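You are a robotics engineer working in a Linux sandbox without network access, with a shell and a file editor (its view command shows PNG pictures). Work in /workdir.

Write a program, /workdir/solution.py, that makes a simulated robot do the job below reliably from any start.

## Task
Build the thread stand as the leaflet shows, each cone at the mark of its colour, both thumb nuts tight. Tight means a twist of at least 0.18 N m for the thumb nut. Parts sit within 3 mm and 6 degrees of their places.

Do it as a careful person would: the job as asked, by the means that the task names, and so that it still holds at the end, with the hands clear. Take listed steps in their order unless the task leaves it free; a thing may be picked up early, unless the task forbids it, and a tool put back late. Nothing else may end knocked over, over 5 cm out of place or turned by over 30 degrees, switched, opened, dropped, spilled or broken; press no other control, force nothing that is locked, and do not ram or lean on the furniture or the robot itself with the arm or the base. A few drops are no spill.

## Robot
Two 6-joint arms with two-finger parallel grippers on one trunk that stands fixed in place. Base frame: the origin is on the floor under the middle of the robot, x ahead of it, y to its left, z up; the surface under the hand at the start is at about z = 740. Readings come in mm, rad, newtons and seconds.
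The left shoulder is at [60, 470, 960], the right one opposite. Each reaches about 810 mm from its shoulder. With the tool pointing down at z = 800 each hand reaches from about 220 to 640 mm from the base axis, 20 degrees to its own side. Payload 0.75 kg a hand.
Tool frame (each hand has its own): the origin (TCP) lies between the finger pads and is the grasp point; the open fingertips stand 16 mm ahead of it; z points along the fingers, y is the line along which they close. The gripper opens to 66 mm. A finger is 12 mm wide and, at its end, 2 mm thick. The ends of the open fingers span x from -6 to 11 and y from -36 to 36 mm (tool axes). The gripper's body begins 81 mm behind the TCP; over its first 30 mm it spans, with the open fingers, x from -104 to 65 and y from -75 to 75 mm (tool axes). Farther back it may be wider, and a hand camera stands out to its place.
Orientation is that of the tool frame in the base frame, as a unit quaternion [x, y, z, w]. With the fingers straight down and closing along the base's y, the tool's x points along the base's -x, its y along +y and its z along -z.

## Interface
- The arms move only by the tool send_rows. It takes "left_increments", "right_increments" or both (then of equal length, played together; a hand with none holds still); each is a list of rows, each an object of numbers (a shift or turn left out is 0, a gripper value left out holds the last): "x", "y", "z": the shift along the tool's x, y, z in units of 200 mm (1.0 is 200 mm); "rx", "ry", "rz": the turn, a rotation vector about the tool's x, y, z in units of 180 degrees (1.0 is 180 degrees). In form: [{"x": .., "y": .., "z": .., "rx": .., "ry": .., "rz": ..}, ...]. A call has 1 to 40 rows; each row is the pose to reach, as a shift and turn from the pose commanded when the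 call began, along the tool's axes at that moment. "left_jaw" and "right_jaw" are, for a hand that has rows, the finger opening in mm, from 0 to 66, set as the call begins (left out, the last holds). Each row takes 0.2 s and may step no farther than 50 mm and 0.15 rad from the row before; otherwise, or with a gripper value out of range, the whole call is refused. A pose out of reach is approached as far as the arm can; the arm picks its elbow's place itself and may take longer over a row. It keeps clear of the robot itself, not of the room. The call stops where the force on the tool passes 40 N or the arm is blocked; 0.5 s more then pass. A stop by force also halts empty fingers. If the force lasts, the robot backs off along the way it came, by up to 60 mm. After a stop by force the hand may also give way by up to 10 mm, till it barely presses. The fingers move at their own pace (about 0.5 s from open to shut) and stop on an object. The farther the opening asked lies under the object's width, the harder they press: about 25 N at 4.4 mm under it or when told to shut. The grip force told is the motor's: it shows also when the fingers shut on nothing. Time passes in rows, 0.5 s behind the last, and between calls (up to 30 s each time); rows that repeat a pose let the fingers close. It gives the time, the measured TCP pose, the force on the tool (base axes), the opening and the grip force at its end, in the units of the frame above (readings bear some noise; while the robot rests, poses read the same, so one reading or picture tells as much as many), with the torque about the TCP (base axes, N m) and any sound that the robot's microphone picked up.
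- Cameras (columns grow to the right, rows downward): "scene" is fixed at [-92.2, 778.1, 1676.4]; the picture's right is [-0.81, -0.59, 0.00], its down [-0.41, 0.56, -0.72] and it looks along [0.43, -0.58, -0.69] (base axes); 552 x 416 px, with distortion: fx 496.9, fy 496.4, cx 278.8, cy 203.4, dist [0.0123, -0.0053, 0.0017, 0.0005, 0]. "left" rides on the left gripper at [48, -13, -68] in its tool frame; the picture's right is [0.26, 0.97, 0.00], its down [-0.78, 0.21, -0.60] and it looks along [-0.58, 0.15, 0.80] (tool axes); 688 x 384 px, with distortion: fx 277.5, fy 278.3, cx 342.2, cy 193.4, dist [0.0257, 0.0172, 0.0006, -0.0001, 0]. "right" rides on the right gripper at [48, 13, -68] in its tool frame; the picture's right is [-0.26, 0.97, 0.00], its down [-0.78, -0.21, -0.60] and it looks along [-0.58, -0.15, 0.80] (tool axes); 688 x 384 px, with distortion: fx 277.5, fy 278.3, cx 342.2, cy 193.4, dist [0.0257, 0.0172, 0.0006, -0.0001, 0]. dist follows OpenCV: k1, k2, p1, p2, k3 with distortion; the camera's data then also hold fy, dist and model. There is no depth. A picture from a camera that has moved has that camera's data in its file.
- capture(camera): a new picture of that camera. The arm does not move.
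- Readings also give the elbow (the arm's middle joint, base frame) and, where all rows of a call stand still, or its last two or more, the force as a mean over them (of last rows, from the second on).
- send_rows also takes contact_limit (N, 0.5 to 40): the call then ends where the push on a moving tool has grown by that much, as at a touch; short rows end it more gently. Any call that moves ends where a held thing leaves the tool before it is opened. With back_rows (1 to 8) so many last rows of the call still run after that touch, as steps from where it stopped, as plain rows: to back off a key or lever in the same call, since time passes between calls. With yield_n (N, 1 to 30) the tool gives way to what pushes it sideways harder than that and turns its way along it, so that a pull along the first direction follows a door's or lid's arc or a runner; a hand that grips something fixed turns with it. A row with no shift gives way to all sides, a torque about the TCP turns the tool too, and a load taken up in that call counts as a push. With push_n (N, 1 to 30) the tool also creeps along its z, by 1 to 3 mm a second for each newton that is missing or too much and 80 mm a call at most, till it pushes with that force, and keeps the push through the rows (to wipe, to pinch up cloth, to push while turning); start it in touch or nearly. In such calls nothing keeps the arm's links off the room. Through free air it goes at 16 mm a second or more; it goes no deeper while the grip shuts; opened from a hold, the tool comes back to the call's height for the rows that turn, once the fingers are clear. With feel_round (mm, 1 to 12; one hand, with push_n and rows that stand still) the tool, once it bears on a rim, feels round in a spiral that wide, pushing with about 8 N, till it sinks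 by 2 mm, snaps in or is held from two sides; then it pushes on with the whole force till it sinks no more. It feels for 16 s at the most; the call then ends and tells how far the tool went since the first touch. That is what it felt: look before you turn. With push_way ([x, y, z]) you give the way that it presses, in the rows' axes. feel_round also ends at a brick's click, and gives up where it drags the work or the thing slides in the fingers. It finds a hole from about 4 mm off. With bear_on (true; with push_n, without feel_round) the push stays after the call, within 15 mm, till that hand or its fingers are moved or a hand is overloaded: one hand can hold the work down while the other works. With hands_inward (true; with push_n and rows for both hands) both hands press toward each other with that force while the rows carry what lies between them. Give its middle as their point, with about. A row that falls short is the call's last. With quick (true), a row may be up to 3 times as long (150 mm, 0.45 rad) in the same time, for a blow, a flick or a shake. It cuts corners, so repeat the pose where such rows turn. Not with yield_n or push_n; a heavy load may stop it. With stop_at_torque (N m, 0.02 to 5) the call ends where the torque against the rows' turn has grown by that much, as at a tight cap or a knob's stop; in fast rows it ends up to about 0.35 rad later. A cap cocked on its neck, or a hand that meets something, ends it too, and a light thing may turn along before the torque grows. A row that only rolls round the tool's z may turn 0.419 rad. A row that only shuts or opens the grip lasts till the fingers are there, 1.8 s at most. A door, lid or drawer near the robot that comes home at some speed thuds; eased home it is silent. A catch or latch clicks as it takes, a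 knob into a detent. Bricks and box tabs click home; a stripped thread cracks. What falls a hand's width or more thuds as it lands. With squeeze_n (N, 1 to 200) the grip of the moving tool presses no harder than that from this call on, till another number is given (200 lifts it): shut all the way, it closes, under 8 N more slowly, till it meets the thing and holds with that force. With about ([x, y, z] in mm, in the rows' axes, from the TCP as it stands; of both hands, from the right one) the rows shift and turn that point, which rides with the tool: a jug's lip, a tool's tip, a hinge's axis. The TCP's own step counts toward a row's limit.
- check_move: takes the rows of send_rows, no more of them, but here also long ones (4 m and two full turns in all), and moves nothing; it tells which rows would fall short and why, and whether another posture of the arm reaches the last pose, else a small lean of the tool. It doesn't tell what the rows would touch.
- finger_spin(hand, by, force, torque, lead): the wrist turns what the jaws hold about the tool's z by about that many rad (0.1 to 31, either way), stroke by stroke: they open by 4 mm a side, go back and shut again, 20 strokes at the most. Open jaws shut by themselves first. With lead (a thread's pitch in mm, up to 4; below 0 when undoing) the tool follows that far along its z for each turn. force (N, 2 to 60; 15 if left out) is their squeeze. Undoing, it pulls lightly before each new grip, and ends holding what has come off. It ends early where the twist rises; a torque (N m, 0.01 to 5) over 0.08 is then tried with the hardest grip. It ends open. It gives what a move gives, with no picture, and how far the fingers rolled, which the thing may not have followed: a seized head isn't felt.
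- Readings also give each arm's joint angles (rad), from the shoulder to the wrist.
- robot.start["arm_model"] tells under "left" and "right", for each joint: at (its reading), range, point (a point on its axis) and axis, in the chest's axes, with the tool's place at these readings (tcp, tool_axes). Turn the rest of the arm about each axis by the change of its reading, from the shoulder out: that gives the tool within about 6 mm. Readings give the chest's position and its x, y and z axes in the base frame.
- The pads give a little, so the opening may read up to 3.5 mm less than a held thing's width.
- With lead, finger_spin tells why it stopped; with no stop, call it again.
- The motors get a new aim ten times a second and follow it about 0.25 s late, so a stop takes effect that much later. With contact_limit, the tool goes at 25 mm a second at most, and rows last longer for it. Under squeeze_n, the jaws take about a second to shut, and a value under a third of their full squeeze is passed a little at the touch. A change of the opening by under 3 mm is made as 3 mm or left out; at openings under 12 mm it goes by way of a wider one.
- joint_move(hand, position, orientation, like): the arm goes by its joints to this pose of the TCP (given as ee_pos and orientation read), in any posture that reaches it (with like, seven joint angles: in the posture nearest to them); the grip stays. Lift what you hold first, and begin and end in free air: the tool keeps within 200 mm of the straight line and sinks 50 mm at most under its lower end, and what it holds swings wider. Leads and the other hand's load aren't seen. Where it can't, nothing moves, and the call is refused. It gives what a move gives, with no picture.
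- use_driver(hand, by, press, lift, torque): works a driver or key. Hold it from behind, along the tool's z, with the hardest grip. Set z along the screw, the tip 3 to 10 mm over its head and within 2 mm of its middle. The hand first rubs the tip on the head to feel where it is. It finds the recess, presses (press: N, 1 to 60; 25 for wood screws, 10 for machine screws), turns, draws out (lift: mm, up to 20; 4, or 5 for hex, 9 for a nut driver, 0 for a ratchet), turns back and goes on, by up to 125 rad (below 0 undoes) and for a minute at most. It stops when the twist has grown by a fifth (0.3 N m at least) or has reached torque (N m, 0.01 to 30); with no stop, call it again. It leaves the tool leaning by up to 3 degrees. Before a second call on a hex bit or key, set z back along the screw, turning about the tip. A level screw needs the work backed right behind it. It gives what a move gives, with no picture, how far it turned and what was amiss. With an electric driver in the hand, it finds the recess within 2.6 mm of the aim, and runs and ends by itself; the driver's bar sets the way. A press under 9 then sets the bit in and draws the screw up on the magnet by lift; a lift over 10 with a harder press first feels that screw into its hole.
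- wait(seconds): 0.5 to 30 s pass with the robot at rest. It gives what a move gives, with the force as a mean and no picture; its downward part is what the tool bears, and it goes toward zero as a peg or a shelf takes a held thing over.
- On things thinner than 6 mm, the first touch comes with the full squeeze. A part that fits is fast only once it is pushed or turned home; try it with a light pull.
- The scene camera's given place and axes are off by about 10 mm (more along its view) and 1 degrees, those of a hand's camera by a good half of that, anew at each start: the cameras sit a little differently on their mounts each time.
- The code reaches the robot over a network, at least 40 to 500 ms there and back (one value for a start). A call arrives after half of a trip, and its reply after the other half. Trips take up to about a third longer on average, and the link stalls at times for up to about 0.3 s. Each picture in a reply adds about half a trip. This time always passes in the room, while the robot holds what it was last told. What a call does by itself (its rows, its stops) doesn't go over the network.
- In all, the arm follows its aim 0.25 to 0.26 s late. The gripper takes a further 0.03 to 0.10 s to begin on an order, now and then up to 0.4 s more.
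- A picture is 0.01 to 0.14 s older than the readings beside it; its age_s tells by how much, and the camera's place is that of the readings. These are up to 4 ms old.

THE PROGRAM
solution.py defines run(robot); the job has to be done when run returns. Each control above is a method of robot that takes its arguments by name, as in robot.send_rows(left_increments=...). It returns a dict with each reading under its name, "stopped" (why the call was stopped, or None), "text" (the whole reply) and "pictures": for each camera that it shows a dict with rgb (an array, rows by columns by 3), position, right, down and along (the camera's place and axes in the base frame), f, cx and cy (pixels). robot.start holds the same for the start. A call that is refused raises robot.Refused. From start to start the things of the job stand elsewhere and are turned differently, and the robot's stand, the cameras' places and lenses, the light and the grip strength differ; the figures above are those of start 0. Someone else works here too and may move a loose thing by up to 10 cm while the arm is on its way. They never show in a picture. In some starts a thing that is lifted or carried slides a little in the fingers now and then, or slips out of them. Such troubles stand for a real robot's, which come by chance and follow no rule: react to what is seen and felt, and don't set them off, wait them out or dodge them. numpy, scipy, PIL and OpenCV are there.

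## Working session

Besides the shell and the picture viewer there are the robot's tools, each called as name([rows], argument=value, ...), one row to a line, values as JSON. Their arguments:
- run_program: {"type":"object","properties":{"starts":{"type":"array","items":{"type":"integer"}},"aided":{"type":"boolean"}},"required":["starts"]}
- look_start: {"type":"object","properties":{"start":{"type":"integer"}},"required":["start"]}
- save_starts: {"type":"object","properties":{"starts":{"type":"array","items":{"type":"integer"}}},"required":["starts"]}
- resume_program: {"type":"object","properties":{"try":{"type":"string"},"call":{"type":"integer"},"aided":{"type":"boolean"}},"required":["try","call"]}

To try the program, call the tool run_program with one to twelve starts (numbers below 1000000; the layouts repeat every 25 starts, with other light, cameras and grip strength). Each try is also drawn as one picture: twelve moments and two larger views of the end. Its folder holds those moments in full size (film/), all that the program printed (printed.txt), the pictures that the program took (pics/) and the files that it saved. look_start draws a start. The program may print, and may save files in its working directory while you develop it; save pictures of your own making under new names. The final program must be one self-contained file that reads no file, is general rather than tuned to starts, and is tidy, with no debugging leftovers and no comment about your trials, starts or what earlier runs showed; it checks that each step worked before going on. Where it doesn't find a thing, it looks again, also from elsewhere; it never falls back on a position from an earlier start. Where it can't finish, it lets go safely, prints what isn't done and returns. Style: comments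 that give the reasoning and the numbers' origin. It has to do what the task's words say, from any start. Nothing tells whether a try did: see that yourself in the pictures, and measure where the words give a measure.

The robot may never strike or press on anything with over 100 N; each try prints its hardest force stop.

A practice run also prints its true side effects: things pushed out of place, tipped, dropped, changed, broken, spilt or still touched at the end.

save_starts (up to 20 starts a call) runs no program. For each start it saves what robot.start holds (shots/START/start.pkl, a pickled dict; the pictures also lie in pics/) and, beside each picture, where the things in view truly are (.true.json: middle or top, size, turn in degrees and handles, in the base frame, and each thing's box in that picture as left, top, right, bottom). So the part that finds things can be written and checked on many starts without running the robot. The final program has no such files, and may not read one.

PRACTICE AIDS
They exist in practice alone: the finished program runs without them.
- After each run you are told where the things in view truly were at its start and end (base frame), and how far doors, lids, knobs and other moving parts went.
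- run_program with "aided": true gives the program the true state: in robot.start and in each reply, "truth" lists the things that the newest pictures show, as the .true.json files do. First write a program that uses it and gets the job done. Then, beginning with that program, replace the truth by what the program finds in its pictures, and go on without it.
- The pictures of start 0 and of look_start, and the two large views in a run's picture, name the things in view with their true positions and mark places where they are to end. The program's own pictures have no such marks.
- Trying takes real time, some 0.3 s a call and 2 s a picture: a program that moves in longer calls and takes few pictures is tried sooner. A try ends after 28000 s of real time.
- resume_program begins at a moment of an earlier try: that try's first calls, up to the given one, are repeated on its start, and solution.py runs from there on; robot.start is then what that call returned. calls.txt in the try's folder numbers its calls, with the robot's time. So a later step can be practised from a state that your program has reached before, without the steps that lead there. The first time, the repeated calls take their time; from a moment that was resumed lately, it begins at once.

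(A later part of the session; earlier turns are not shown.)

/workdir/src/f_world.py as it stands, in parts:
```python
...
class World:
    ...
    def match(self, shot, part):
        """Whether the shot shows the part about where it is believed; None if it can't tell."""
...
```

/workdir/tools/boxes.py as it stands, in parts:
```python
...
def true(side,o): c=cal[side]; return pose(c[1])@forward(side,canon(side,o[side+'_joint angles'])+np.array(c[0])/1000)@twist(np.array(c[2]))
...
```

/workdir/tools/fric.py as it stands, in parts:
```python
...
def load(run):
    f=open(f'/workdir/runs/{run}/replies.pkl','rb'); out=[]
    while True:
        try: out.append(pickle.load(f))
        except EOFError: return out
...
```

```bash
cd /workdir; sed -n 40,130p runs/020_start16/log.txt | grep -v "trim asked" | cut -c1-230; ls runs/020_start16/ov | head -40; cat tools/mont.py
```

```text
   #44 t88 TAP beside [-0.12 -0.32] ended [ 0.55 -0.03  2.12] F [-1.4 -1.6  8.3]
  #45 t88 r look cpu 0.4: cone[62/8][0.4 1.7 0. ][ 0. -0. -0.] cone[54/14][ 5.8 -3.5 -0. ][-0. -0. -0.] post[28/13]MISS bar[87/12][0.4 6.6 0. ][ 0.  -0.  -0.2] dish*[71/21]
   FAILED [-0.12 -0.32  0.63 -0.13]
   #46 t90 r glide z124.0 miss [ 0.51 -0.6  -1.18] rot [0.12 0.15 0.27] F [ 3.9  4.9 -0.9] g20.5 lag [ 2 53 12  1  0  2] 
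  #47 t90 r look cpu 0.4: cone[69/9][ 0.2 -1.9  0. ][ 0. -0.  0.] post[25/13]MISS dish*[69/21]
   #48 t92 r glide z124.0 miss [ 0.73 -0.01 -1.46] rot [ 0.33 -0.07  0.05] F [ 5.4  6.3 -0.3] g20.5 lag [ 0 55  0 -4  6  3] 
   #57 t101 TAP beside [1.19 0.56] ended [1.08 2.5  2.73] F [-3.3 -6.   7.7]
  #58 t101 r look cpu 0.4: dish*[65/21]
   FAILED [0.86 0.9  0.63 2.96]
   #59 t103 r glide z124.0 miss [-0.31  0.68  1.19] rot [-0.03  0.09  0.06] F [ 2.2  3.9 -1.8] g20.5 lag [ 1 58  1  0  8  0] 
  #60 t103 r look cpu 0.4: cone[70/9][ 0.1 -0.8  0. ][ 0. -0.  0.] post[23/16]MISS dish*[66/21]
   #61 t104 r glide z124.0 miss [ 0.98 -0.49 -1.79] rot [ 0.07 -0.06  0.03] F [ 4.3  6.1 -0.8] g20.5 lag [ 1 54  4 -5  3  5] 
   #70 t114 TAP beside [ 0.86 -0.07] ended [1.53 2.25 2.24] F [1.4 0.5 7.7]
  #71 t114 r look cpu 0.4: dish*[71/22][-0.2 -0.7  0.3][-3.3  1.1  0. ]
   FAILED [0.2  0.26 0.69 1.91]
   #72 t116 r glide z124.0 miss [ 0.56 -0.29 -2.15] rot [ 0.07  0.05 -0.15] F [-0.2 -0.2 -2.2] g20.5 lag [-1 57 15  2 -5 -6] 
  #73 t116 r look cpu 0.4: dish*[70/22]
   #74 t118 r glide z124.0 miss [-0.04 -0.28 -1.63] rot [-0.16  0.08  0.02] F [ 4.   6.  -0.6] g20.5 lag [ 2 55  2  0  6  1] 
   #75 t120 TAP beside [ 0.06 -0.13] ended [1.68 1.74 4.02] F [-1.2 -0.3  6.7]
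  #76 t120 r look cpu 0.3: dish*[69/22]
   FAILED [-0.61 -0.13  1.04  1.65]
   #77 t121 r glide z124.0 miss [ 0.43 -0.73 -1.39] rot [ 0.05  0.2  -0.04] F [ 1.4 -0.1 -3. ] g20.5 lag [ 0 56 12  3  1 -4] 
  #78 t121 r look cpu 0.3: post[28/17]MISS dish*[71/22]
   #79 t122 r glide z124.0 miss [ 1.16 -0.82  0.39] rot [-0.08 -0.17 -0.06] F [ 4.7  6.4 -0.1] g20.5 lag [ -4  51   7   8   2 -10] 
   #81 t125 TAP beside [ 0.11 -0.3 ] ended [1.89 2.42 3.94] F [-2.9 -4.7  6.5]
  #82 t125 r look cpu 0.3: post[26/17]MISS dish*[71/22]
   FAILED [-0.56  0.37  1.2   3.1 ]
   #83 t127 r glide z124.0 miss [0.63 0.93 0.22] rot [-0.02 -0.01 -0.12] F [ 2.   1.8 -1.5] g20.5 lag [-1 59  2  4  4 -5] 
  #84 t127 r look cpu 0.3: post[21/17]MISS dish*[71/22]
   #85 t128 r glide z124.0 miss [ 1.28 -0.21 -0.25] rot [-0.05  0.01  0.25] F [ 3.9  5.7 -0.7] g20.5 lag [ 0 57 -4  0 10 -3] 
   #93 t137 TAP beside [0.37 0.39] ended [1.05 1.47 4.16] F [-3.8 -5.6  7.4]
  #94 t137 r look cpu 0.3: post[24/17]MISS dish*[72/22]
   FAILED [ 0.37 -0.94  0.97  0.19]
   #95 t138 r glide z124.0 miss [-0.71  0.05  0.42] rot [-0.16  0.2  -0.18] F [-0.1  0.8 -2.6] g20.5 lag [ 0 54  9  7  6 -8] 
  #96 t138 r look cpu 0.3: post[22/17]MISS dish*[71/22]
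   #97 t140 r glide z124.0 miss [ 0.34 -1.24  2.05] rot [ 0.12  0.08 -0.06] F [-4.7 -4.7 -0.8] g20.5 lag [-2  4 16 -6  3  5] 
   #104 t148 TAP beside [0.1  0.18] ended [2.19 2.21 2.83] F [ 1.3  2.5 10.3]
  #105 t148 r look cpu 0.3: dish*[70/22][-0.3 -0.6  0.2][-2.7  1.4 -0. ]
   FAILED [-0.9   0.85  0.97  2.27]
   #106 t149 r glide z124.0 miss [-0.51 -0.38 -2.57] rot [-0.07  0.11 -0.07] F [ 0.3 -1.1 -2.1] g20.5 lag [ 1 55 19  5 -6 -6] 
  #107 t149 r look cpu 0.3: post[25/17]MISS dish*[68/22]
   #108 t151 r glide z124.0 miss [ 0.68 -0.5  -1.79] rot [-0.08 -0.19  0.03] F [ 1.8  2.2 -1.2] g20.5 lag [ 1 53  7  3 -3 -1] 
   #116 t160 TAP beside [ 0.24 -0.45] ended [0.41 1.71 3.96] F [-3.5 -5.1  8.2]
  #117 t160 r look cpu 0.3: post[26/17]MISS dish*[70/22]
   FAILED [-0.76 -1.45 -0.76  0.75]
   #118 t161 r glide z124.0 miss [-0.5  -0.2  -0.59] rot [-0.07  0.11 -0.06] F [ 0.9  0.8 -2.2] g20.5 lag [-1 53 14  5  0 -5] 
  #119 t161 r look cpu 0.3: post[25/17]MISS dish*[69/22]
0005.jpg
0007.jpg
0009.jpg
0011.jpg
0014.jpg
0016.jpg
0018.jpg
0020.jpg
0024.jpg
0026.jpg
0031.jpg
0034.jpg
0045.jpg
0047.jpg
0058.jpg
0060.jpg
0071.jpg
0073.jpg
0076.jpg
0078.jpg
0082.jpg
0084.jpg
0094.jpg
0096.jpg
0105.jpg
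0107.jpg
0117.jpg
0119.jpg
0125.jpg
0127.jpg
0132.jpg
0134.jpg
0141.jpg
0143.jpg
0151.jpg
0153.jpg
0155.jpg
0157.jpg
0165.jpg
0167.jpg
import sys, cv2, numpy as np
def mont(imgs, cols, scale=1.0, labels=None):
    h=max(i.shape[0] for i in imgs); w=max(i.shape[1] for i in imgs)
    rows=(len(imgs)+cols-1)//cols
    out=np.zeros((rows*h,cols*w,3),np.uint8)
    for k,i in enumerate(imgs):
        r,c=divmod(k,cols); out[r*h:r*h+i.shape[0],c*w:c*w+i.shape[1]]=i
    if scale!=1: out=cv2.resize(out,None,fx=scale,fy=scale,interpolation=cv2.INTER_CUBIC if scale>1 else cv2.INTER_AREA)
    if labels:
        for k,l in enumerate(labels):
            r,c=divmod(k,cols); cv2.putText(out,str(l),(int(c*w*scale)+4,int(r*h*scale)+16),0,0.5,(0,0,0),3);cv2.putText(out,str(l),(int(c*w*scale)+4,int(r*h*scale)+16),0,0.5,(0,255,255),1)
    return out
if __name__=='__main__':
    out=sys.argv[1]; cols=int(sys.argv[2]); sc=float(sys.argv[3])
    fs=sys.argv[4:]
    cv2.imwrite(out,mont([cv2.imread(f) for f in fs],cols,sc,[f.split('/')[-1][:-4] for f in fs]))
```

```bash
cd /workdir; r=runs/020_start16/ov; python3 tools/mont.py v/a.png 3 0.9 $r/0005.jpg $r/0007.jpg $r/0009.jpg $r/0011.jpg $r/0014.jpg $r/0016.jpg $r/0018.jpg $r/0020.jpg $r/0034.jpg $r/0045.jpg $r/0058.jpg $r/0071.jpg; grep -A1 "^leaflet" runs/020_*/log.txt | grep foot | cut -c1-250
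```

```text
runs/020_start0/log.txt- foot:4.2,-0.5 cone:3.8,-0.8 cone:3.7,-0.4 cone:4.2,-0.5 post:4.9,-1.0 post:5.8,-0.3 bar:3.8,-0.9 dish:4.1,-1.0 dish:3.8,-1.4 dish:3.8,-0.8 hold:3.8,-0.9 hold:4.3,-0.9 hold:4.0,-0.8 thum:4.0,-0.7 thum:4.4,-0.6
runs/020_start10/log.txt- foot:-6.0,2.0 cone:-8.1,2.6 cone:-8.4,1.7 cone:-7.2,3.6 post:-6.1,2.3 post:-6.8,3.9 bar:-6.2,0.8 dish:-4.0,4.8 dish:-3.4,1.3 dish:-3.9,3.1 hold:-6.3,3.2 hold:-6.9,3.3 hold:-6.6,3.6 thum:-5.5,2.9 thum:-5.2,3.3
runs/020_start11/log.txt- foot:3.9,-6.6 cone:4.8,-5.8 cone:4.7,-5.5 cone:5.1,-6.6 post:4.8,-6.4 post:5.0,-6.6 bar:4.4,-5.6 dish:3.7,-5.9 dish:2.9,-6.0 dish:3.8,-5.7 hold:3.9,-5.8 hold:3.5,-6.1 hold:4.2,-7.3 thum:3.9,-6.0 thum:3.5,-5.6
runs/020_start12/log.txt- foot:-7.4,1.3 cone:-9.4,1.7 cone:-9.2,0.9 cone:-9.6,2.2 post:-9.0,1.8 post:-8.8,2.8 bar:-6.9,1.2 dish:-5.3,4.3 dish:-5.5,2.2 dish:-4.6,0.9 hold:-7.7,2.8 hold:-8.7,2.9 hold:-9.7,3.0 thum:-6.5,2.5 thum:-5.3,3.5
runs/020_start13/log.txt- foot:1.3,-3.3 cone:1.7,-4.1 cone:1.6,-3.8 cone:1.2,-4.1 post:2.0,-3.3 post:1.9,-4.0 bar:1.7,-3.7 dish:1.4,-3.3 dish:1.1,-2.9 dish:2.2,-4.2 hold:1.4,-3.3 hold:1.0,-4.0 hold:1.0,-3.3 thum:1.6,-3.9 thum:1.6,-3.6
runs/020_start16/log.txt- foot:-5.8,7.4 cone:-5.2,7.9 cone:-5.3,8.2 cone:-4.6,7.8 post:-6.7,7.9 post:-0.9,4.7 bar:-5.9,-10.3 dish:-4.2,-9.8 dish:-4.3,-7.4 dish:-4.1,-8.4 hold:-6.1,7.8 hold:-3.7,-7.5 hold:-5.6,6.5 thum:-5.5,7.2 thum:-3.8,-8.0
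runs/020_start3/log.txt- foot:2.1,-2.3 cone:2.8,-2.8 cone:2.9,-3.1 cone:2.4,-2.0 post:3.4,-3.6 post:2.4,-3.8 bar:1.9,-2.4 dish:0.7,-3.1 dish:1.7,-2.3 dish:1.7,-3.1 hold:1.9,-3.1 hold:2.2,-2.9 hold:2.5,-2.8 thum:1.9,-2.6 thum:1.8,-2.9
runs/020_start4/log.txt- foot:-0.8,11.8 cone:-11.1,12.6 cone:-13.5,7.1 cone:-10.3,20.7 post:-6.4,15.6 post:-6.3,17.3 bar:0.4,7.3 dish:10.8,20.8 dish:10.1,14.4 dish:10.7,8.7 hold:-1.2,16.9 hold:2.5,18.5 hold:-10.3,16.7 thum:6.8,17.6 thum:4.9,15.6
runs/020_start5/log.txt- foot:3.6,-2.2 cone:4.5,-0.8 cone:4.1,-1.2 cone:6.0,-1.1 post:5.9,-1.8 post:7.0,-1.1 bar:4.1,-1.8 dish:3.3,-1.7 dish:3.8,-2.1 dish:4.1,-1.5 hold:4.1,-1.6 hold:4.4,-2.2 hold:4.3,-1.4 thum:4.4,-1.6 thum:3.9,-1.9
runs/020_start7/log.txt- foot:-3.7,1.7 cone:-3.0,1.7 cone:-2.8,2.4 cone:-2.1,1.7 post:-2.1,1.4 post:-2.8,1.2 bar:-3.4,1.5 dish:-3.8,1.9 dish:-4.5,2.0 dish:-4.7,2.0 hold:-4.0,1.6 hold:-3.2,1.7 hold:-3.1,1.7 thum:-3.8,1.7 thum:-3.4,1.4
runs/020_start8/log.txt- foot:2.9,2.6 cone:3.0,2.3 cone:2.3,2.3 cone:3.4,2.3 post:3.5,1.7 post:3.3,1.5 bar:3.0,2.6 dish:2.6,2.3 dish:2.5,2.7 dish:2.8,2.8 hold:1.9,2.3 hold:2.8,2.5 hold:2.4,2.1 thum:2.6,2.1 thum:3.0,2.3
runs/020_start9/log.txt- foot:-3.6,-5.1 cone:-3.7,-4.8 cone:-4.2,-4.7 cone:-5.3,-4.6 post:-3.4,-4.7 post:-3.2,-5.3 bar:-3.3,-4.9 dish:-3.3,-4.4 dish:-4.3,-4.9 dish:-3.7,-4.6 hold:-3.5,-5.5 hold:-3.2,-5.3 hold:-2.8,-4.7 thum:-3.1,-5.2 thum:-3.5,-4.6
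```

View /workdir/v/a.png

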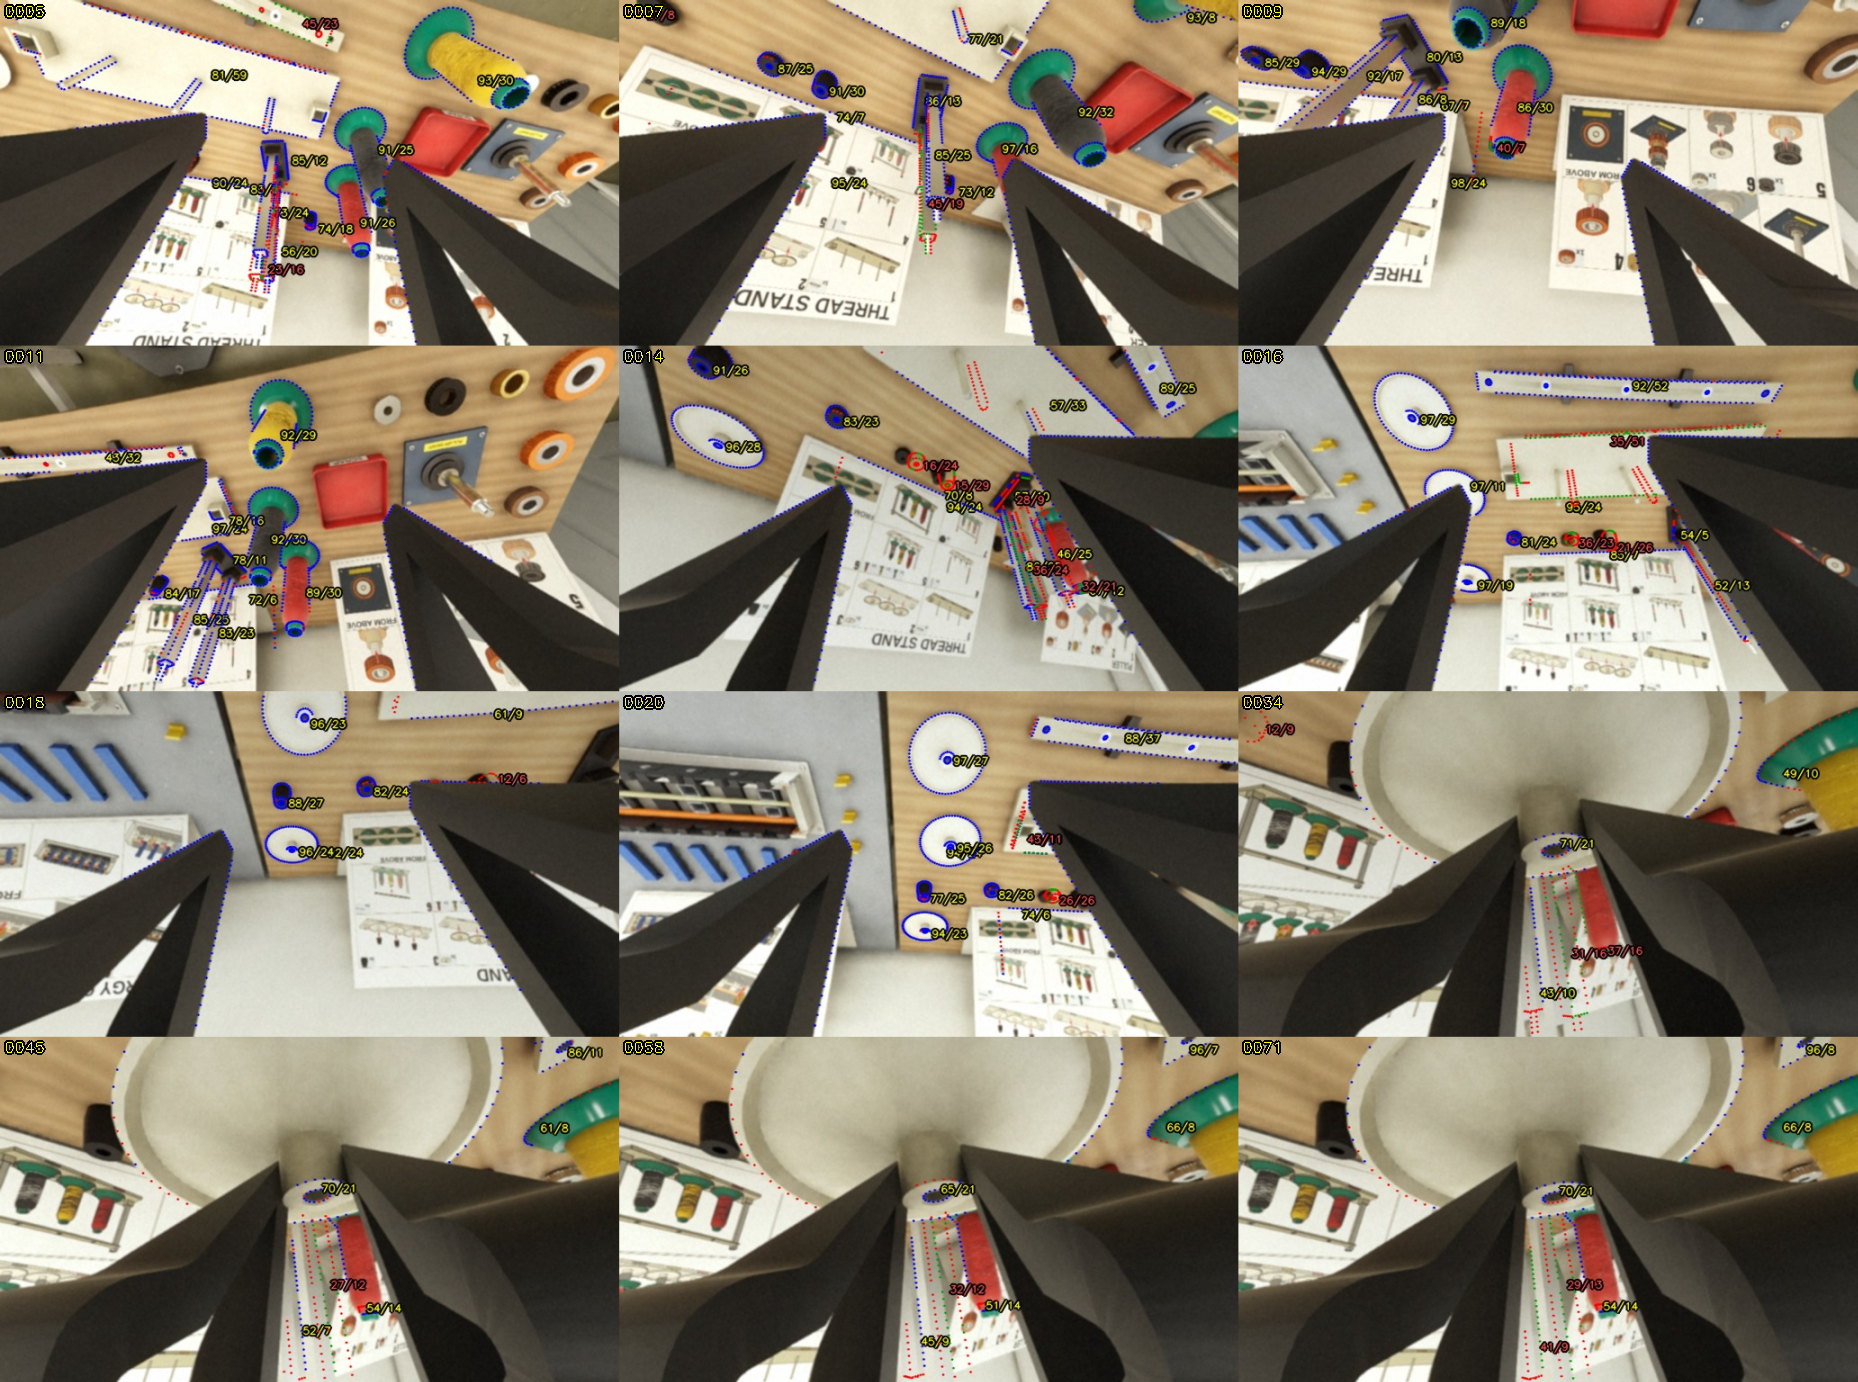

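```bash
cd /workdir; grep "^leaflet" runs/020_*/log.txt | cut -c1-250; r=runs/020_start4/ov; python3 tools/mont.py v/a.png 3 0.8 $(ls $r/*.jpg | head -8); for s in 0 5 8 13 7; do echo "== $s"; grep -n "SETBACK" runs/020_start$s/log.txt | head -12; done
```

```text
runs/020_start0/log.txt:leaflet [652.34  54.64 740.  ] zeros [array([ -7.,   5.,  13.,  24., -58., -36.]), array([ 10.,  10.,   4., -27., -24., -21.])]
runs/020_start10/log.txt:leaflet [644.4   47.67 740.  ] zeros [array([ 15.,   4.,   7., -20.,  39.,  -3.]), array([  6., -13.,   3.,   5.,  16., -24.])]
runs/020_start11/log.txt:leaflet [651.71  49.63 740.  ] zeros [array([ 14.,  19.,  -3., -52., -32., -36.]), array([ 18.,  -2.,  -7., -64.,  -7.,  28.])]
runs/020_start12/log.txt:leaflet [639.79  76.85 740.  ] zeros [array([ 4., -5.,  2., 14., 21., 53.]), array([ 13., -12.,  12.,  -7.,  14.,  60.])]
runs/020_start13/log.txt:leaflet [649.73 152.12 740.  ] zeros [array([  3.,  -0.,  -0., -13., -20.,  66.]), array([ 21.,  -8.,   3., -56., -10.,   7.])]
runs/020_start16/log.txt:leaflet [643.04 105.65 740.  ] zeros [array([-5.,  2.,  8.,  9., 35.,  3.]), array([ 17.,   4.,  -3., -35., -18., -33.])]
runs/020_start3/log.txt:leaflet [649.81 153.01 740.  ] zeros [array([ -6.,   2.,   8.,   6., -16., -41.]), array([  9.,  -0.,   0., -27., -14., -14.])]
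runs/020_start4/log.txt:leaflet [639.29  50.63 740.  ] zeros [array([ 28.,  -4.,   4.,  27.,  -9., -20.]), array([ 27.,   5.,  10.,  22.,  -8., -18.])]
runs/020_start5/log.txt:leaflet [651.87 104.28 740.  ] zeros [array([ -2.,  15., -11.,  -1.,  16.,  14.]), array([  7.,   2.,  -4., -26., -38.,  -9.])]
runs/020_start7/log.txt:leaflet [644.51 157.62 740.  ] zeros [array([-5.,  8., -1., 11., 16., 35.]), array([ 0., -7., -6., -8., 44., 34.])]
runs/020_start8/log.txt:leaflet [649.95  58.62 740.  ] zeros [array([-20.,   8.,  12.,  60., -37.,  13.]), array([ -9.,  -9.,  -6.,  24., -18.,  12.])]
runs/020_start9/log.txt:leaflet [645.2   44.92 740.  ] zeros [array([  6.,   2.,   8., -26., -33., -41.]), array([ 14.,  -2.,  16., -37.,  33., -11.])]
== 0
257:#217 t386 SETBACK the left arm finds no free way
260:#217 t386 SETBACK the left arm finds no free way
== 5
375:#316 t618 SETBACK the left arm cannot go straight to [455. -73. 959.]
380:#318 t620 SETBACK the post cannot be set down as it is held
== 8
182:#154 t351 SETBACK the holder has been moved
440:#364 t753 SETBACK the colours of cones and marks are not all seen
== 13
261:#222 t421 SETBACK the cone has been moved
532:#433 t849 SETBACK the cone does not go down
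550:#448 t872 SETBACK the cone does not go down
562:#458 t898 SETBACK the cone does not go down
574:#467 t914 SETBACK the cone does not go down
586:#476 t931 SETBACK the cone does not go down
867:#752 t1417 SETBACK the left arm was stopped: stopped in row 3 (left hand): the held thing left the tool; the commanded pose is now the measured one
892:#774 t1446 SETBACK the left arm was stopped: stopped in row 4 (left hand): the held thing left the tool; the commanded pose is now the measured one
915:#794 t1473 SETBACK the left arm was stopped: stopped in row 4 (left hand): the held thing left the tool; the commanded pose is now the measured one
940:#816 t1503 SETBACK the left arm was stopped: stopped in row 4 (left hand): the held thing left the tool; the commanded pose is now the measured one
964:#837 t1530 SETBACK the left arm was stopped: stopped in row 1 (left hand): the held thing left the tool; the commanded pose is now the measured one
987:#857 t1555 SETBACK the left arm was stopped: stopped in row 4 (left hand): the held thing left the tool; the commanded pose is now the measured one
== 7
816:#730 t1231 SETBACK the fingers missed the thumb nut
```

View /workdir/v/a.png

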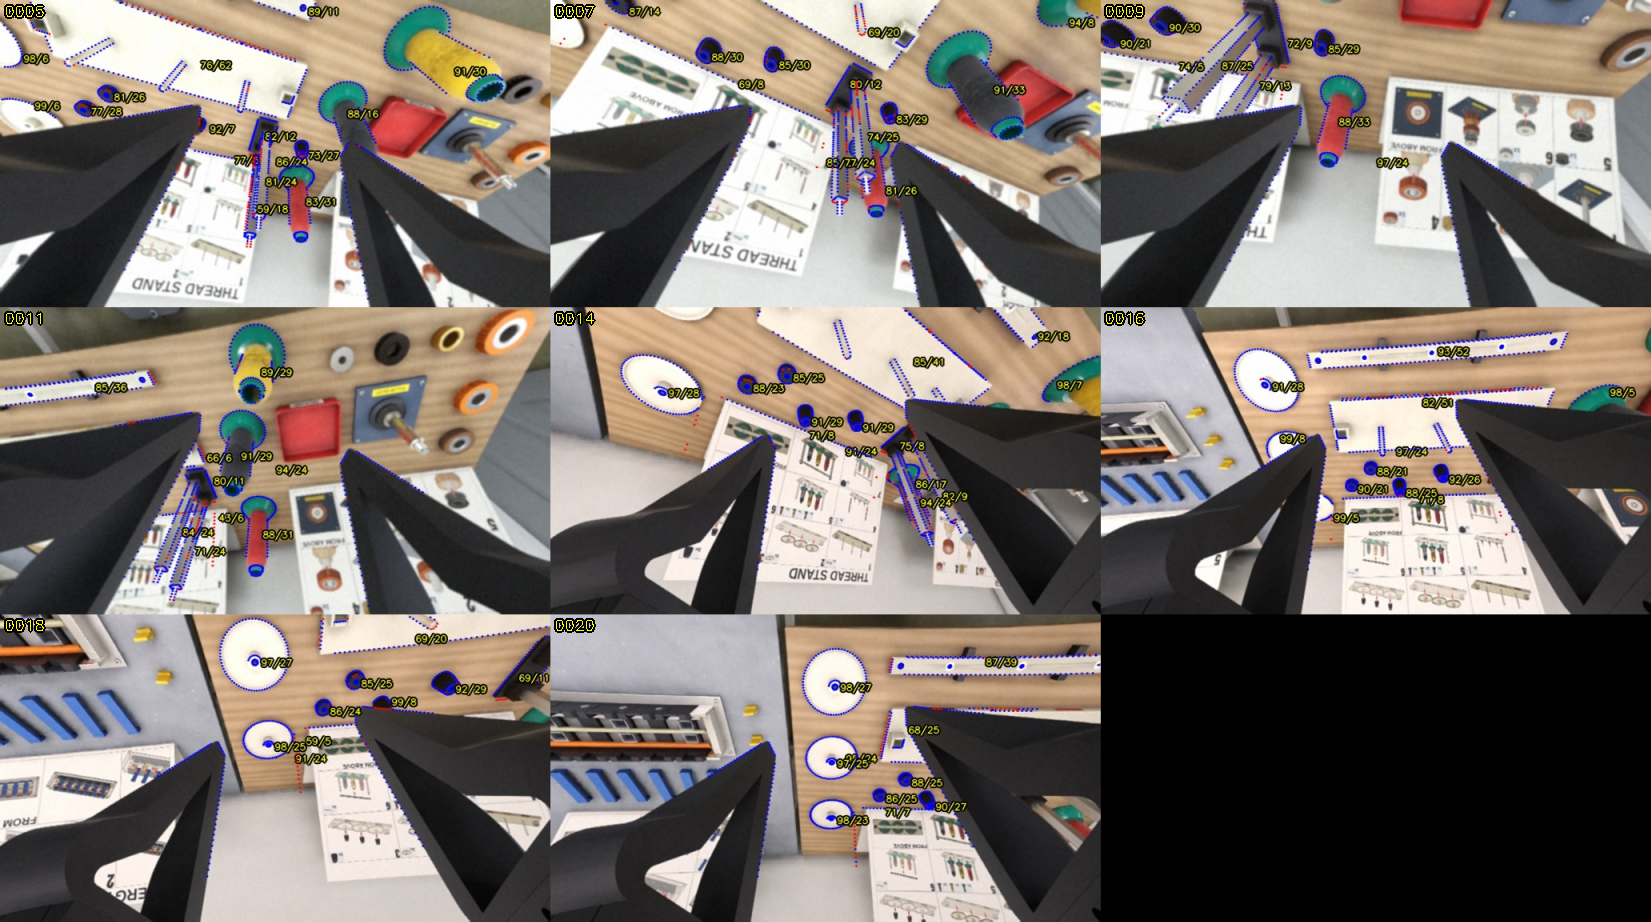

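```bash
cd /workdir; cat tools/devlib.py | head -60; ls shots | head -30; python3 -c "
import json,glob
for st in range(20):
    seen={}
    for f in glob.glob(f'shots/{st}/pics/*.true.json')+glob.glob(f'shots/{st}/*.true.json'):
        d=json.load(open(f))
        d=d if isinstance(d,list) else d.get('things',d)
        for t in d:
            if 'leaflet' in t['name'] or 'sheet' in t['name'] or 'foot' in t['name']: seen[t['name']+str(t.get('centre'))]=t.get('turn_deg',t.get('turn'))
    print(st,seen)
"
```

```text
import sys,json,pickle,time
sys.path.insert(0,'/workdir/tools')
from mont import mont
np.set_printoptions(precision=2, suppress=True, linewidth=170)
NAMES={'thread stand foot':FOOT,'square post':POST,'cone dish':DISH,'cone holder':HOLDER,'thumb nut':NUT,'binding thread cone':CONE,'thread guide bar':BAR}
def truth_of(st):
    tr={}
    for c in ['scene','left','right']:
        for x in json.load(open(f'/workdir/shots/{st}/pics/000_{c}.true.json'))['things']: tr[tuple(x['centre'])]=x
    return list(tr.values())
def true_pose(t): return standing(*t['centre'][:2],t['foot_top_z'][0],0. if NAMES[t['name']].round else (t['yaw']+90)*DEG)
def report(w,truth,out=print):
    s=''
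    for p in w.parts:
        c=[true_pose(t) for t in truth if NAMES.get(t['name']) is p.kind]
        if p.lost: s+=f' {p.kind.name}:LOST'
        elif c:
            d=min((p.pose[:3,3]-T[:3,3] for T in c),key=np.linalg.norm); s+=f' {p.kind.name[:4]}:{d[0]:.1f},{d[1]:.1f}'
    out(s)
def overlay(shot):
    im=np.clip(shot.view.rgb,0,255).astype(np.uint8)[:,:,::-1].copy()
    for part,f in list(shot.fits.items())+list(getattr(shot,'rejected',{}).items()):
        ok=shot.fits.get(part) is f
        for p,w in zip(f.samples.uv,f.found): cv2.circle(im,tuple((p*16).astype(int)),11,((255,0,0) if ok else (0,160,0)) if w>.4 else (0,0,255),-1,cv2.LINE_AA,4)
        c=np.clip(np.median(f.samples.uv,0),(0,10),(640,380)).astype(int)
        for col,th in(((0,0,0),3),((0,255,255) if ok else (80,80,255),1)): cv2.putText(im,'%d/%d'%(100*f.support,f.amount),tuple(c+8),0,0.38,col,th,cv2.LINE_AA)
    return im
def zoom(shot,part,size=440,fit=None,plain=False):
    f=fit or shot.fits[part]; uv=f.samples.uv; c=(uv.min(0)+uv.max(0))/2; h=max(np.ptp(uv,axis=0).max()/2+12,20); k=size/2/h
    M=np.array([[k,0,size/2-k*c[0]],[0,k,size/2-k*c[1]]]); im=cv2.warpAffine(np.clip(shot.view.rgb*shot.view.gain,0,255).astype(np.uint8)[:,:,::-1],M,(size,size),flags=cv2.INTER_CUBIC)
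    if not plain:
        for p,w in zip(uv@M[:,:2].T+M[:,2],f.found): cv2.circle(im,tuple((p*16).astype(int)),20,(255,0,0) if w>.4 else (255,0,255),-1,cv2.LINE_AA,4)
    return im
0
1
10
11
12
13
14
15
16
17
18
19
2
3
4
5
6
7
8
9
0 {'thread stand foot[437.0, 80.0, 797.0]': None}
1 {'thread stand foot[448.0, 104.0, 797.0]': None}
2 {'thread stand foot[435.0, 118.0, 797.0]': None}
3 {'thread stand foot[426.0, 158.0, 797.0]': None}
4 {'thread stand foot[426.0, 68.0, 797.0]': None}
5 {'thread stand foot[444.0, 115.0, 797.0]': None}
6 {'thread stand foot[423.0, 106.0, 797.0]': None}
7 {'thread stand foot[450.0, 168.0, 797.0]': None}
8 {'thread stand foot[442.0, 63.0, 797.0]': None}
9 {'thread stand foot[429.0, 72.0, 797.0]': None}
10 {'thread stand foot[436.0, 61.0, 797.0]': None}
11 {'thread stand foot[439.0, 69.0, 797.0]': None}
12 {'thread stand foot[442.0, 57.0, 797.0]': None}
13 {'thread stand foot[444.0, 164.0, 797.0]': None}
14 {'thread stand foot[436.0, 68.0, 797.0]': None}
15 {'thread stand foot[400.0, 168.0, 797.0]': None}
16 {'thread stand foot[429.0, 82.0, 797.0]': None}
17 {'thread stand foot[430.0, 56.0, 797.0]': None}
18 {'thread stand foot[429.0, 155.0, 797.0]': None}
19 {'thread stand foot[451.0, 63.0, 797.0]': None}
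```

```bash
cd /workdir; grep -n "\*\[" runs/020_start*/log.txt | grep -o "020_start[0-9]*\|#[0-9]* \|[a-z]*\*\[[0-9/]*\]\(MISS\)\?\(\[[^]]*\]\[[^]]*\]\)\?" | paste - - - | awk '{print}' > /tmp/held.txt; wc -l /tmp/held.txt; python3 - <<'E'
import re
rows=[l.rstrip('\n').split('\t') for l in open('/tmp/held.txt')]
import collections
last=None
for r in rows:
    m=re.match(r'(\w+)\*\[(\d+)/(\d+)\](MISS)?(?:\[([^]]*)\]\[([^]]*)\])?',r[2])
    if not m: continue
    d=[float(x) for x in (m[5] or '0 0 0').split()]; a=[float(x) for x in (m[6] or '0 0 0').split()]
    if max(map(abs,d))>2.5 or int(m[2])<55: print(r[0],r[1],m[1],m[2],m[3],m[4] or '',d,a)
E
```

```text
1093 /tmp/held.txt
020_start0 #410  cone 65 19  [-3.1, 1.6, -0.3] [0.6, 1.2, 0.0]
020_start10 #51  dish 50 15  [0.0, 0.0, 0.0] [0.0, 0.0, 0.0]
020_start10 #328  post 50 12  [-0.0, 16.8, -3.0] [5.1, 0.0, -0.4]
020_start10 #335  post 43 13  [0.0, 10.5, -2.4] [3.4, -0.0, 0.0]
020_start10 #337  post 57 11  [-0.3, 8.1, -0.5] [2.5, 0.1, 0.1]
020_start10 #341  post 86 10  [0.7, 21.2, -11.9] [6.7, -0.2, -0.1]
020_start10 #408  cone 91 9  [-6.7, -1.3, 5.4] [-1.8, 2.4, 0.0]
020_start10 #410  cone 88 9  [-7.2, 0.6, 2.5] [-0.2, 3.2, -0.0]
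020_start10 #423  cone 50 8  [-5.5, 19.6, 3.0] [9.5, 2.4, 0.0]
020_start10 #425  cone 56 8  [-7.4, 17.1, 2.8] [8.7, 3.7, -0.0]
020_start10 #427  cone 93 8  [6.5, -12.8, 1.5] [-6.7, -3.4, -0.0]
020_start10 #458  cone 74 8  [-6.8, -4.0, 1.9] [-2.2, 2.9, 0.0]
020_start10 #460  cone 84 9  [-2.4, -2.7, 0.9] [-1.5, 1.0, -0.0]
020_start10 #462  cone 54 12  [11.2, -5.5, -0.4] [-2.7, -5.3, -0.0]
020_start10 #467  cone 53 15  [0.6, -0.6, 0.2] [-0.3, -0.3, 0.0]
020_start10 #473  cone 19 18  [0.0, 0.0, 0.0] [0.0, 0.0, 0.0]
020_start10 #475  cone 33 11  [0.0, 0.0, 0.0] [0.0, 0.0, 0.0]
020_start10 #477  cone 49 11  [-2.0, -1.3, 6.1] [-0.9, 0.7, -0.0]
020_start10 #507  cone 50 8  [-10.2, 3.9, 5.9] [2.0, 4.8, 0.0]
020_start10 #509  cone 32 8  [0.0, 0.0, 0.0] [0.0, 0.0, 0.0]
020_start10 #511  cone 35 8  [0.0, 0.0, 0.0] [0.0, 0.0, 0.0]
020_start10 #513  cone 39 8  [0.0, 0.0, 0.0] [0.0, 0.0, 0.0]
020_start10 #516  cone 55 8  [-13.0, -0.2, 2.3] [0.2, 7.2, -0.0]
020_start10 #522  cone 84 8  [-6.7, -0.8, 1.3] [-0.7, 3.2, -0.0]
020_start10 #524  cone 72 8  [-5.5, -1.0, 1.9] [-0.6, 2.3, -0.0]
020_start10 #526  cone 77 8  [1.3, 5.7, -0.7] [2.8, -0.7, -0.0]
020_start10 #558  cone 87 8  [-5.2, 6.0, 0.6] [2.8, 2.5, 0.0]
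020_start10 #560  cone 56 8  [-0.7, -0.3, 3.5] [-1.4, -0.4, -0.0]
020_start10 #562  cone 91 8  [-7.4, 5.1, 1.4] [2.7, 4.1, -0.0]
020_start10 #608  cone 69 8  [-11.2, -5.3, 2.4] [-2.6, 4.8, 0.0]
020_start10 #610  cone 84 8  [-6.7, -3.6, 1.9] [-1.9, 2.8, -0.0]
020_start10 #625  cone 83 8  [-5.7, -1.6, 1.3] [-0.9, 2.6, -0.0]
020_start10 #627  cone 83 8  [-3.6, 0.1, 2.1] [-0.1, 1.4, -0.0]
020_start10 #629  cone 88 8  [2.3, 5.2, -0.7] [2.5, -1.2, -0.0]
020_start10 #631  cone 81 8  [-3.7, 4.7, -1.2] [2.4, 1.6, -0.0]
020_start11 #434  post 88 9  [4.1, -2.7, -2.4] [-0.9, -1.5, -0.2]
020_start11 #490  cone 79 18  [-0.0, 0.8, -3.4] [-0.9, -1.1, -0.0]
020_start13 #66  dish 77 26  [-0.9, -0.4, -5.8] [-0.5, 1.1, -0.0]
020_start13 #343  post 83 15  [3.2, -1.6, -0.0] [-0.6, -0.9, -0.1]
020_start13 #420  cone 58 12  [4.8, 0.5, -4.7] [0.3, -1.9, 0.0]
020_start13 #422  cone 48 12  [-1.9, -1.0, -2.2] [-0.6, 1.3, 0.0]
020_start13 #425  cone 46 12  [-0.2, -0.1, -0.1] [-0.1, 0.2, 0.0]
020_start13 #431  cone 59 9  [-6.5, -1.8, 0.9] [-0.6, 2.3, -0.0]
020_start13 #433  cone 62 9  [-7.1, -1.0, 0.7] [-0.5, 3.2, 0.0]
020_start13 #446  cone 57 9  [-7.8, -1.2, -3.9] [-0.5, 3.3, -0.0]
020_start13 #448  cone 55 9  [-7.9, -2.2, -0.7] [-1.4, 4.7, 0.0]
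020_start13 #453  cone 63 8  [3.0, -0.6, -1.1] [-0.3, -2.2, -0.0]
020_start13 #456  cone 42 8  [0.0, 0.0, 0.0] [0.0, 0.0, 0.0]
020_start13 #458  cone 46 8  [-3.5, -0.7, -0.3] [-0.3, 1.9, -0.0]
020_start13 #460  cone 49 8  [-2.1, -0.4, -0.1] [-0.1, 1.0, -0.0]
020_start13 #465  cone 46 8  [0.0, 0.0, 0.0] [0.0, 0.0, 0.0]
020_start13 #467  cone 50 9  [-6.2, 13.7, 1.5] [6.1, 2.6, 0.0]
020_start13 #474  cone 53 8  [-0.6, 0.3, 0.1] [0.2, 0.3, 0.0]
020_start13 #476  cone 72 8  [-6.7, 4.5, 1.6] [1.7, 2.4, 0.0]
020_start13 #481  cone 53 8  [-0.3, -0.0, 0.1] [-0.0, 0.2, 0.0]
020_start13 #484  cone 55 8  [-16.0, -0.2, 1.3] [-0.1, 6.7, -0.0]
020_start13 #486  cone 81 8  [-5.0, 1.0, -4.4] [0.5, 2.2, -0.0]
020_start13 #501  cone 77 13  [-0.8, -3.3, 0.0] [0.3, 0.8, -0.0]
020_start16 #540  dish 54 23  [0.0, 0.0, 0.0] [0.0, 0.0, 0.0]
020_start16 #549  dish 52 23  [0.0, 0.0, 0.0] [0.0, 0.0, 0.0]
020_start3 #67  dish 81 22  [-0.9, 0.8, -6.9] [0.5, 0.6, -0.0]
020_start3 #452  cone 35 14  [0.0, 0.0, 0.0] [0.0, 0.0, 0.0]
020_start3 #456  cone 43 13  [0.0, 0.0, 0.0] [0.0, 0.0, 0.0]
020_start3 #462  cone 61 11  [-0.2, 0.2, 7.9] [0.2, 0.1, -0.0]
020_start3 #464  cone 66 13  [-2.6, 2.8, -1.9] [1.3, 1.1, -0.0]
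020_start3 #466  cone 37 14  [0.0, 0.0, 0.0] [0.0, 0.0, 0.0]
020_start3 #468  cone 41 11  [0.0, 0.0, 0.0] [0.0, 0.0, 0.0]
020_start3 #472  cone 46 11  [-5.9, 3.7, -1.8] [2.8, 4.0, -0.0]
020_start3 #480  cone 53 12  [0.0, 0.0, 0.0] [0.0, 0.0, 0.0]
020_start3 #482  cone 42 10  [0.0, 0.0, 0.0] [0.0, 0.0, 0.0]
020_start3 #484  cone 64 9  [3.3, 4.9, -0.4] [2.1, -1.4, 0.0]
020_start3 #487  cone 49 9  [0.0, 0.0, 0.0] [0.0, 0.0, 0.0]
020_start3 #489  cone 66 8  [3.4, 3.2, 0.2] [3.1, -2.5, 0.0]
020_start3 #496  cone 65 8  [-1.2, 2.6, 0.3] [1.5, 0.8, -0.0]
020_start3 #514  cone 77 8  [-3.7, -2.7, 0.0] [-1.5, 2.0, -0.0]
020_start3 #523  cone 49 8  [-0.0, -0.2, 0.0] [-0.1, 0.0, 0.0]
020_start3 #525  cone 49 8  [0.0, 0.0, 0.0] [0.0, 0.0, 0.0]
020_start3 #529  cone 52 8  [0.0, 0.0, 0.0] [0.0, 0.0, 0.0]
020_start3 #532  cone 53 8  [0.0, 0.0, 0.0] [0.0, 0.0, 0.0]
020_start3 #534  cone 52 8  [0.0, 0.0, 0.0] [0.0, 0.0, 0.0]
020_start3 #545  cone 51 8  [0.0, 0.0, 0.0] [0.0, 0.0, 0.0]
020_start3 #547  cone 77 7  [0.8, -7.8, 0.3] [-4.4, -0.3, 0.0]
020_start3 #552  cone 53 7  [0.0, 0.0, 0.0] [0.0, 0.0, 0.0]
020_start3 #559  cone 48 7  [0.0, 0.0, 0.0] [0.0, 0.0, 0.0]
020_start3 #561  cone 51 7  [0.0, 0.0, 0.0] [0.0, 0.0, 0.0]
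020_start3 #563  cone 48 7  [0.0, 0.0, 0.0] [0.0, 0.0, 0.0]
020_start3 #578  cone 45 7  [0.0, 0.0, 0.0] [0.0, 0.0, 0.0]
020_start3 #581  cone 47 7  [0.0, 0.0, 0.0] [0.0, 0.0, 0.0]
020_start3 #583  cone 49 7  [0.0, 0.0, 0.0] [0.0, 0.0, 0.0]
020_start4 #93  dish 32 22  [0.0, 0.0, 0.0] [0.0, 0.0, 0.0]
020_start4 #96  dish 51 25  [-1.5, 1.4, -11.7] [-0.7, -0.2, -0.0]
020_start4 #351  cone 36 20  [0.0, 0.0, 0.0] [0.0, 0.0, 0.0]
020_start4 #354  cone 45 16  [-3.6, 3.2, 0.3] [1.9, 1.9, 0.0]
020_start4 #360  cone 47 13  [-3.6, 5.3, 3.3] [1.3, 1.2, -0.0]
020_start4 #362  cone 45 13  [-4.1, 5.6, -0.6] [3.1, 2.2, -0.0]
020_start4 #364  cone 54 12  [-2.3, 4.7, 0.3] [3.1, 1.6, 0.0]
020_start4 #366  cone 46 12  [-3.0, 3.2, -0.2] [1.5, 1.5, -0.0]
020_start4 #369  cone 54 12  [-0.7, 1.1, 0.0] [1.0, 0.6, -0.0]
020_start4 #375  cone 50 9  [-14.5, 14.8, -0.8] [7.3, 7.3, -0.0]
020_start4 #377  cone 87 9  [-3.9, 4.5, -3.2] [1.8, 1.4, -0.0]
020_start4 #400  cone 53 18  [0.0, 0.0, 0.0] [0.0, 0.0, 0.0]
020_start5 #316  post 68 12  [3.5, -9.8, -1.6] [-4.5, -1.4, 0.1]
020_start5 #320  post 52 9  [0.5, 0.1, 0.1] [0.0, -0.2, 0.1]
020_start5 #325  post 65 14  [-11.1, -1.8, 0.2] [-1.0, 5.6, -1.2]
020_start5 #393  post 84 9  [-8.1, -2.4, -1.9] [-0.7, 2.4, 0.3]
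020_start7 #640  thumb 95 24  [-0.4, -0.3, -3.5] [-2.1, 2.1, -0.0]
```

```bash
cd /workdir; sed -n '/^#40[0-9] .*PICK cone/,/#448 t872 SETBACK/p' runs/020_start13/log.txt | grep -v "trim asked" | cut -c1-200 | tail -42; r=runs/020_start13/ov; ls $r | awk '{n=$1+0} n>=404 && n<=448' | tr '\n' ' '; python3 tools/mont.py v/a.png 3 0.9 $(ls $r/*.jpg | awk -F/ '{n=$NF+0} n>=410 && n<=448' | head -9)
```

```text
  #413 t819 l look cpu 0.1:
   #414 t821 l glide z146.0 miss [0.26 0.95 0.06] rot [-0.   -0.2   0.02] F [-2.   1.3  0.5] g65.9 lag [ 5  1 18 -4  5  7] 
  #415 t821 l look cpu 0.1:
   #416 t823 l glide z134.4 miss [-0.19 -0.66  0.75] rot [ 0.13 -0.27  0.11] F [-3.7  2.9  0.6] g65.9 lag [ 4  0 19 -9  3 12] 
   #417 t824 l glide z130.1 miss [1.67 0.14 0.59] rot [-0.25 -0.32 -0.39] F [-3.8  2.1  0.6] g65.9 lag [ 5  2 16 -1  0 -2] 
   #418 t825 l jaw (0,) -> 45.8 f23.2 F [-3.6  2.4  0.7]
   #419 t828 l glide z25.0 miss [ 0.65 -2.08 -0.51] rot [ 0.13 -0.17  0.03] F [-0.2 -0.5 -2.6] g43.5 lag [ 1 51 14 -6 -1  5] 
  #420 t828 l look cpu 0.2: cone*[58/12][ 4.8  0.5 -4.7][ 0.3 -1.9  0. ]
== checkpoint 420
#420 t828 PUT the left cone at [441. 270. 759.]
  #421 t834 l travel [ 444.  271. 1012.] miss [-0.54  0.06 -1.87] cpu 0.2 dur 6.4
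  #422 t834 l look cpu 0.2: cone*[48/12][-1.9 -1.  -2.2][-0.6  1.3  0. ]
   #423 t836 l glide z123.8 miss [-1.65  0.01 -1.38] rot [-0.03  0.28  0.39] F [ 3.1 -2.7 -1. ] g43.5 lag [ 3 37 -1 -9  6  9] 
   #424 t838 TAP beside [-1.47 -0.15] ended [ -3.2    1.09 -11.56] F [-0.9  1.  -0.8]
  #425 t838 l look cpu 0.2: cone*[46/12][-0.2 -0.1 -0.1][-0.1  0.2  0. ]
   #426 t840 l glide z83.1 miss [-2.16  0.13 -2.52] rot [-0.25  0.37 -0.03] F [-0.4 -0.4  0.5] g43.5 lag [ -3   1  -1 -10   8   2] 
   #427 t842 l glide z63.1 miss [-2.64  0.59 -2.1 ] rot [-0.27  0.42 -0.06] F [0.2 0.2 1.4] g43.5 lag [ -3   0  -1 -11   9   4] 
   #428 t843 l glide z43.1 miss [-2.77  0.71 -1.98] rot [-0.22  0.49 -0.23] F [-0.3 -0.2  0.4] g43.5 lag [ -1  -2   0 -14   7   5] 
   #429 t845 l glide z23.1 miss [1.79 0.75 4.86] rot [-0.06 -0.43  0.37] F [-1.3  1.1 10.3] g43.5 lag [  1  -9 -10  -3  17  13] 
   #430 t846 l glide z17.6 miss [ 5.08  0.61 10.24] rot [ 0.37 -1.17  0.33] F [-5.   0.9 19.6] g43.5 lag [ -4 -21  -8   7  16  10] 
  #431 t846 l look cpu 0.2: cone*[59/9][-6.5 -1.8  0.9][-0.6  2.3 -0. ]
   #432 t849 l glide z14.1 miss [ 6.7  -1.01 13.88] rot [ 0.91 -1.34  0.39] F [-7.5  2.2 21.4] g43.5 lag [  3 -29  -9   3  12  21] 
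  #433 t849 l look cpu 0.2: cone*[62/9][-7.1 -1.   0.7][-0.5  3.2  0. ]
#433 t849 SETBACK the cone does not go down
   #434 t854 l glide z137.9 miss [-0.25 -1.22  0.32] rot [0.11 0.03 0.19] F [ 1.1  0.2 -3.5] g43.5 lag [ 1 36 14  3  1 -4] 
  #435 t854 l look cpu 0.2: cone*[55/9]
== checkpoint 435
#435 t854 PUT the left cone at [441. 270. 759.]
  #436 t856 l travel [ 443.  271. 1013.] miss [-0.93 -0.58  0.76] cpu 0.2 dur 1.7
  #437 t856 l look cpu 0.2: cone*[55/9]
   #438 t858 l glide z123.8 miss [-0.98  1.25 -2.44] rot [-0.27  0.3   0.25] F [-0.5  0.3  1.3] g43.5 lag [ -1   1  -2 -11   7   9] 
   #439 t861 TAP beside [-0.61  0.91] ended [ -3.71   3.28 -12.64] F [-0.8  0.2 -0.4]
  #440 t861 l look cpu 0.2: cone*[55/9]
   #441 t863 l glide z82.3 miss [-1.54  0.52 -2.19] rot [-0.28  0.23 -0.04] F [ 0.   0.  -0.2] g43.2 lag [ 2  1 -1 -9  8  2] 
   #442 t864 l glide z62.6 miss [-1.15  0.84 -2.64] rot [-0.12  0.32  0.13] F [-0.2 -0.5  0.9] g43.2 lag [  0   1   0 -11   2   8] 
   #443 t866 l glide z42.9 miss [-2.21 -0.31 -1.64] rot [-0.28  0.38 -0.23] F [ 0.1 -1.3  0.5] g43.2 lag [  1   1  -4 -16  10   5] 
   #444 t867 l glide z23.1 miss [5.38 1.15 9.91] rot [ 0.29 -0.98 -0.05] F [-6.8  1.7 16.4] g43.5 lag [  0 -20  -9  -2  14  16] 
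   #445 t869 l glide z17.6 miss [ 7.85  0.2  15.24] rot [ 0.65 -1.86  0.02] F [-6.5  3.2 19.7] g43.2 lag [  0 -31  -7  13  19   6] 
  #446 t869 l look cpu 0.2: cone*[57/9][-7.8 -1.2 -3.9][-0.5  3.3 -0. ]
   #447 t872 l glide z14.1 miss [ 6.49 -0.31 13.89] rot [ 0.76 -1.3   0.05] F [-7.3  2.1 18.1] g43.5 lag [  4 -31  -8  -1  12  21] 
  #448 t872 l look cpu 0.2: cone*[55/9][-7.9 -2.2 -0.7][-1.4  4.7  0. ]
#448 t872 SETBACK the cone does not go down
0404.jpg 0407.jpg 0409.jpg 0411.jpg 0413.jpg 0415.jpg 0420.jpg 0422.jpg 0425.jpg 0431.jpg 0433.jpg 0435.jpg 0437.jpg 0440.jpg 0446.jpg 0448.jpg 
```

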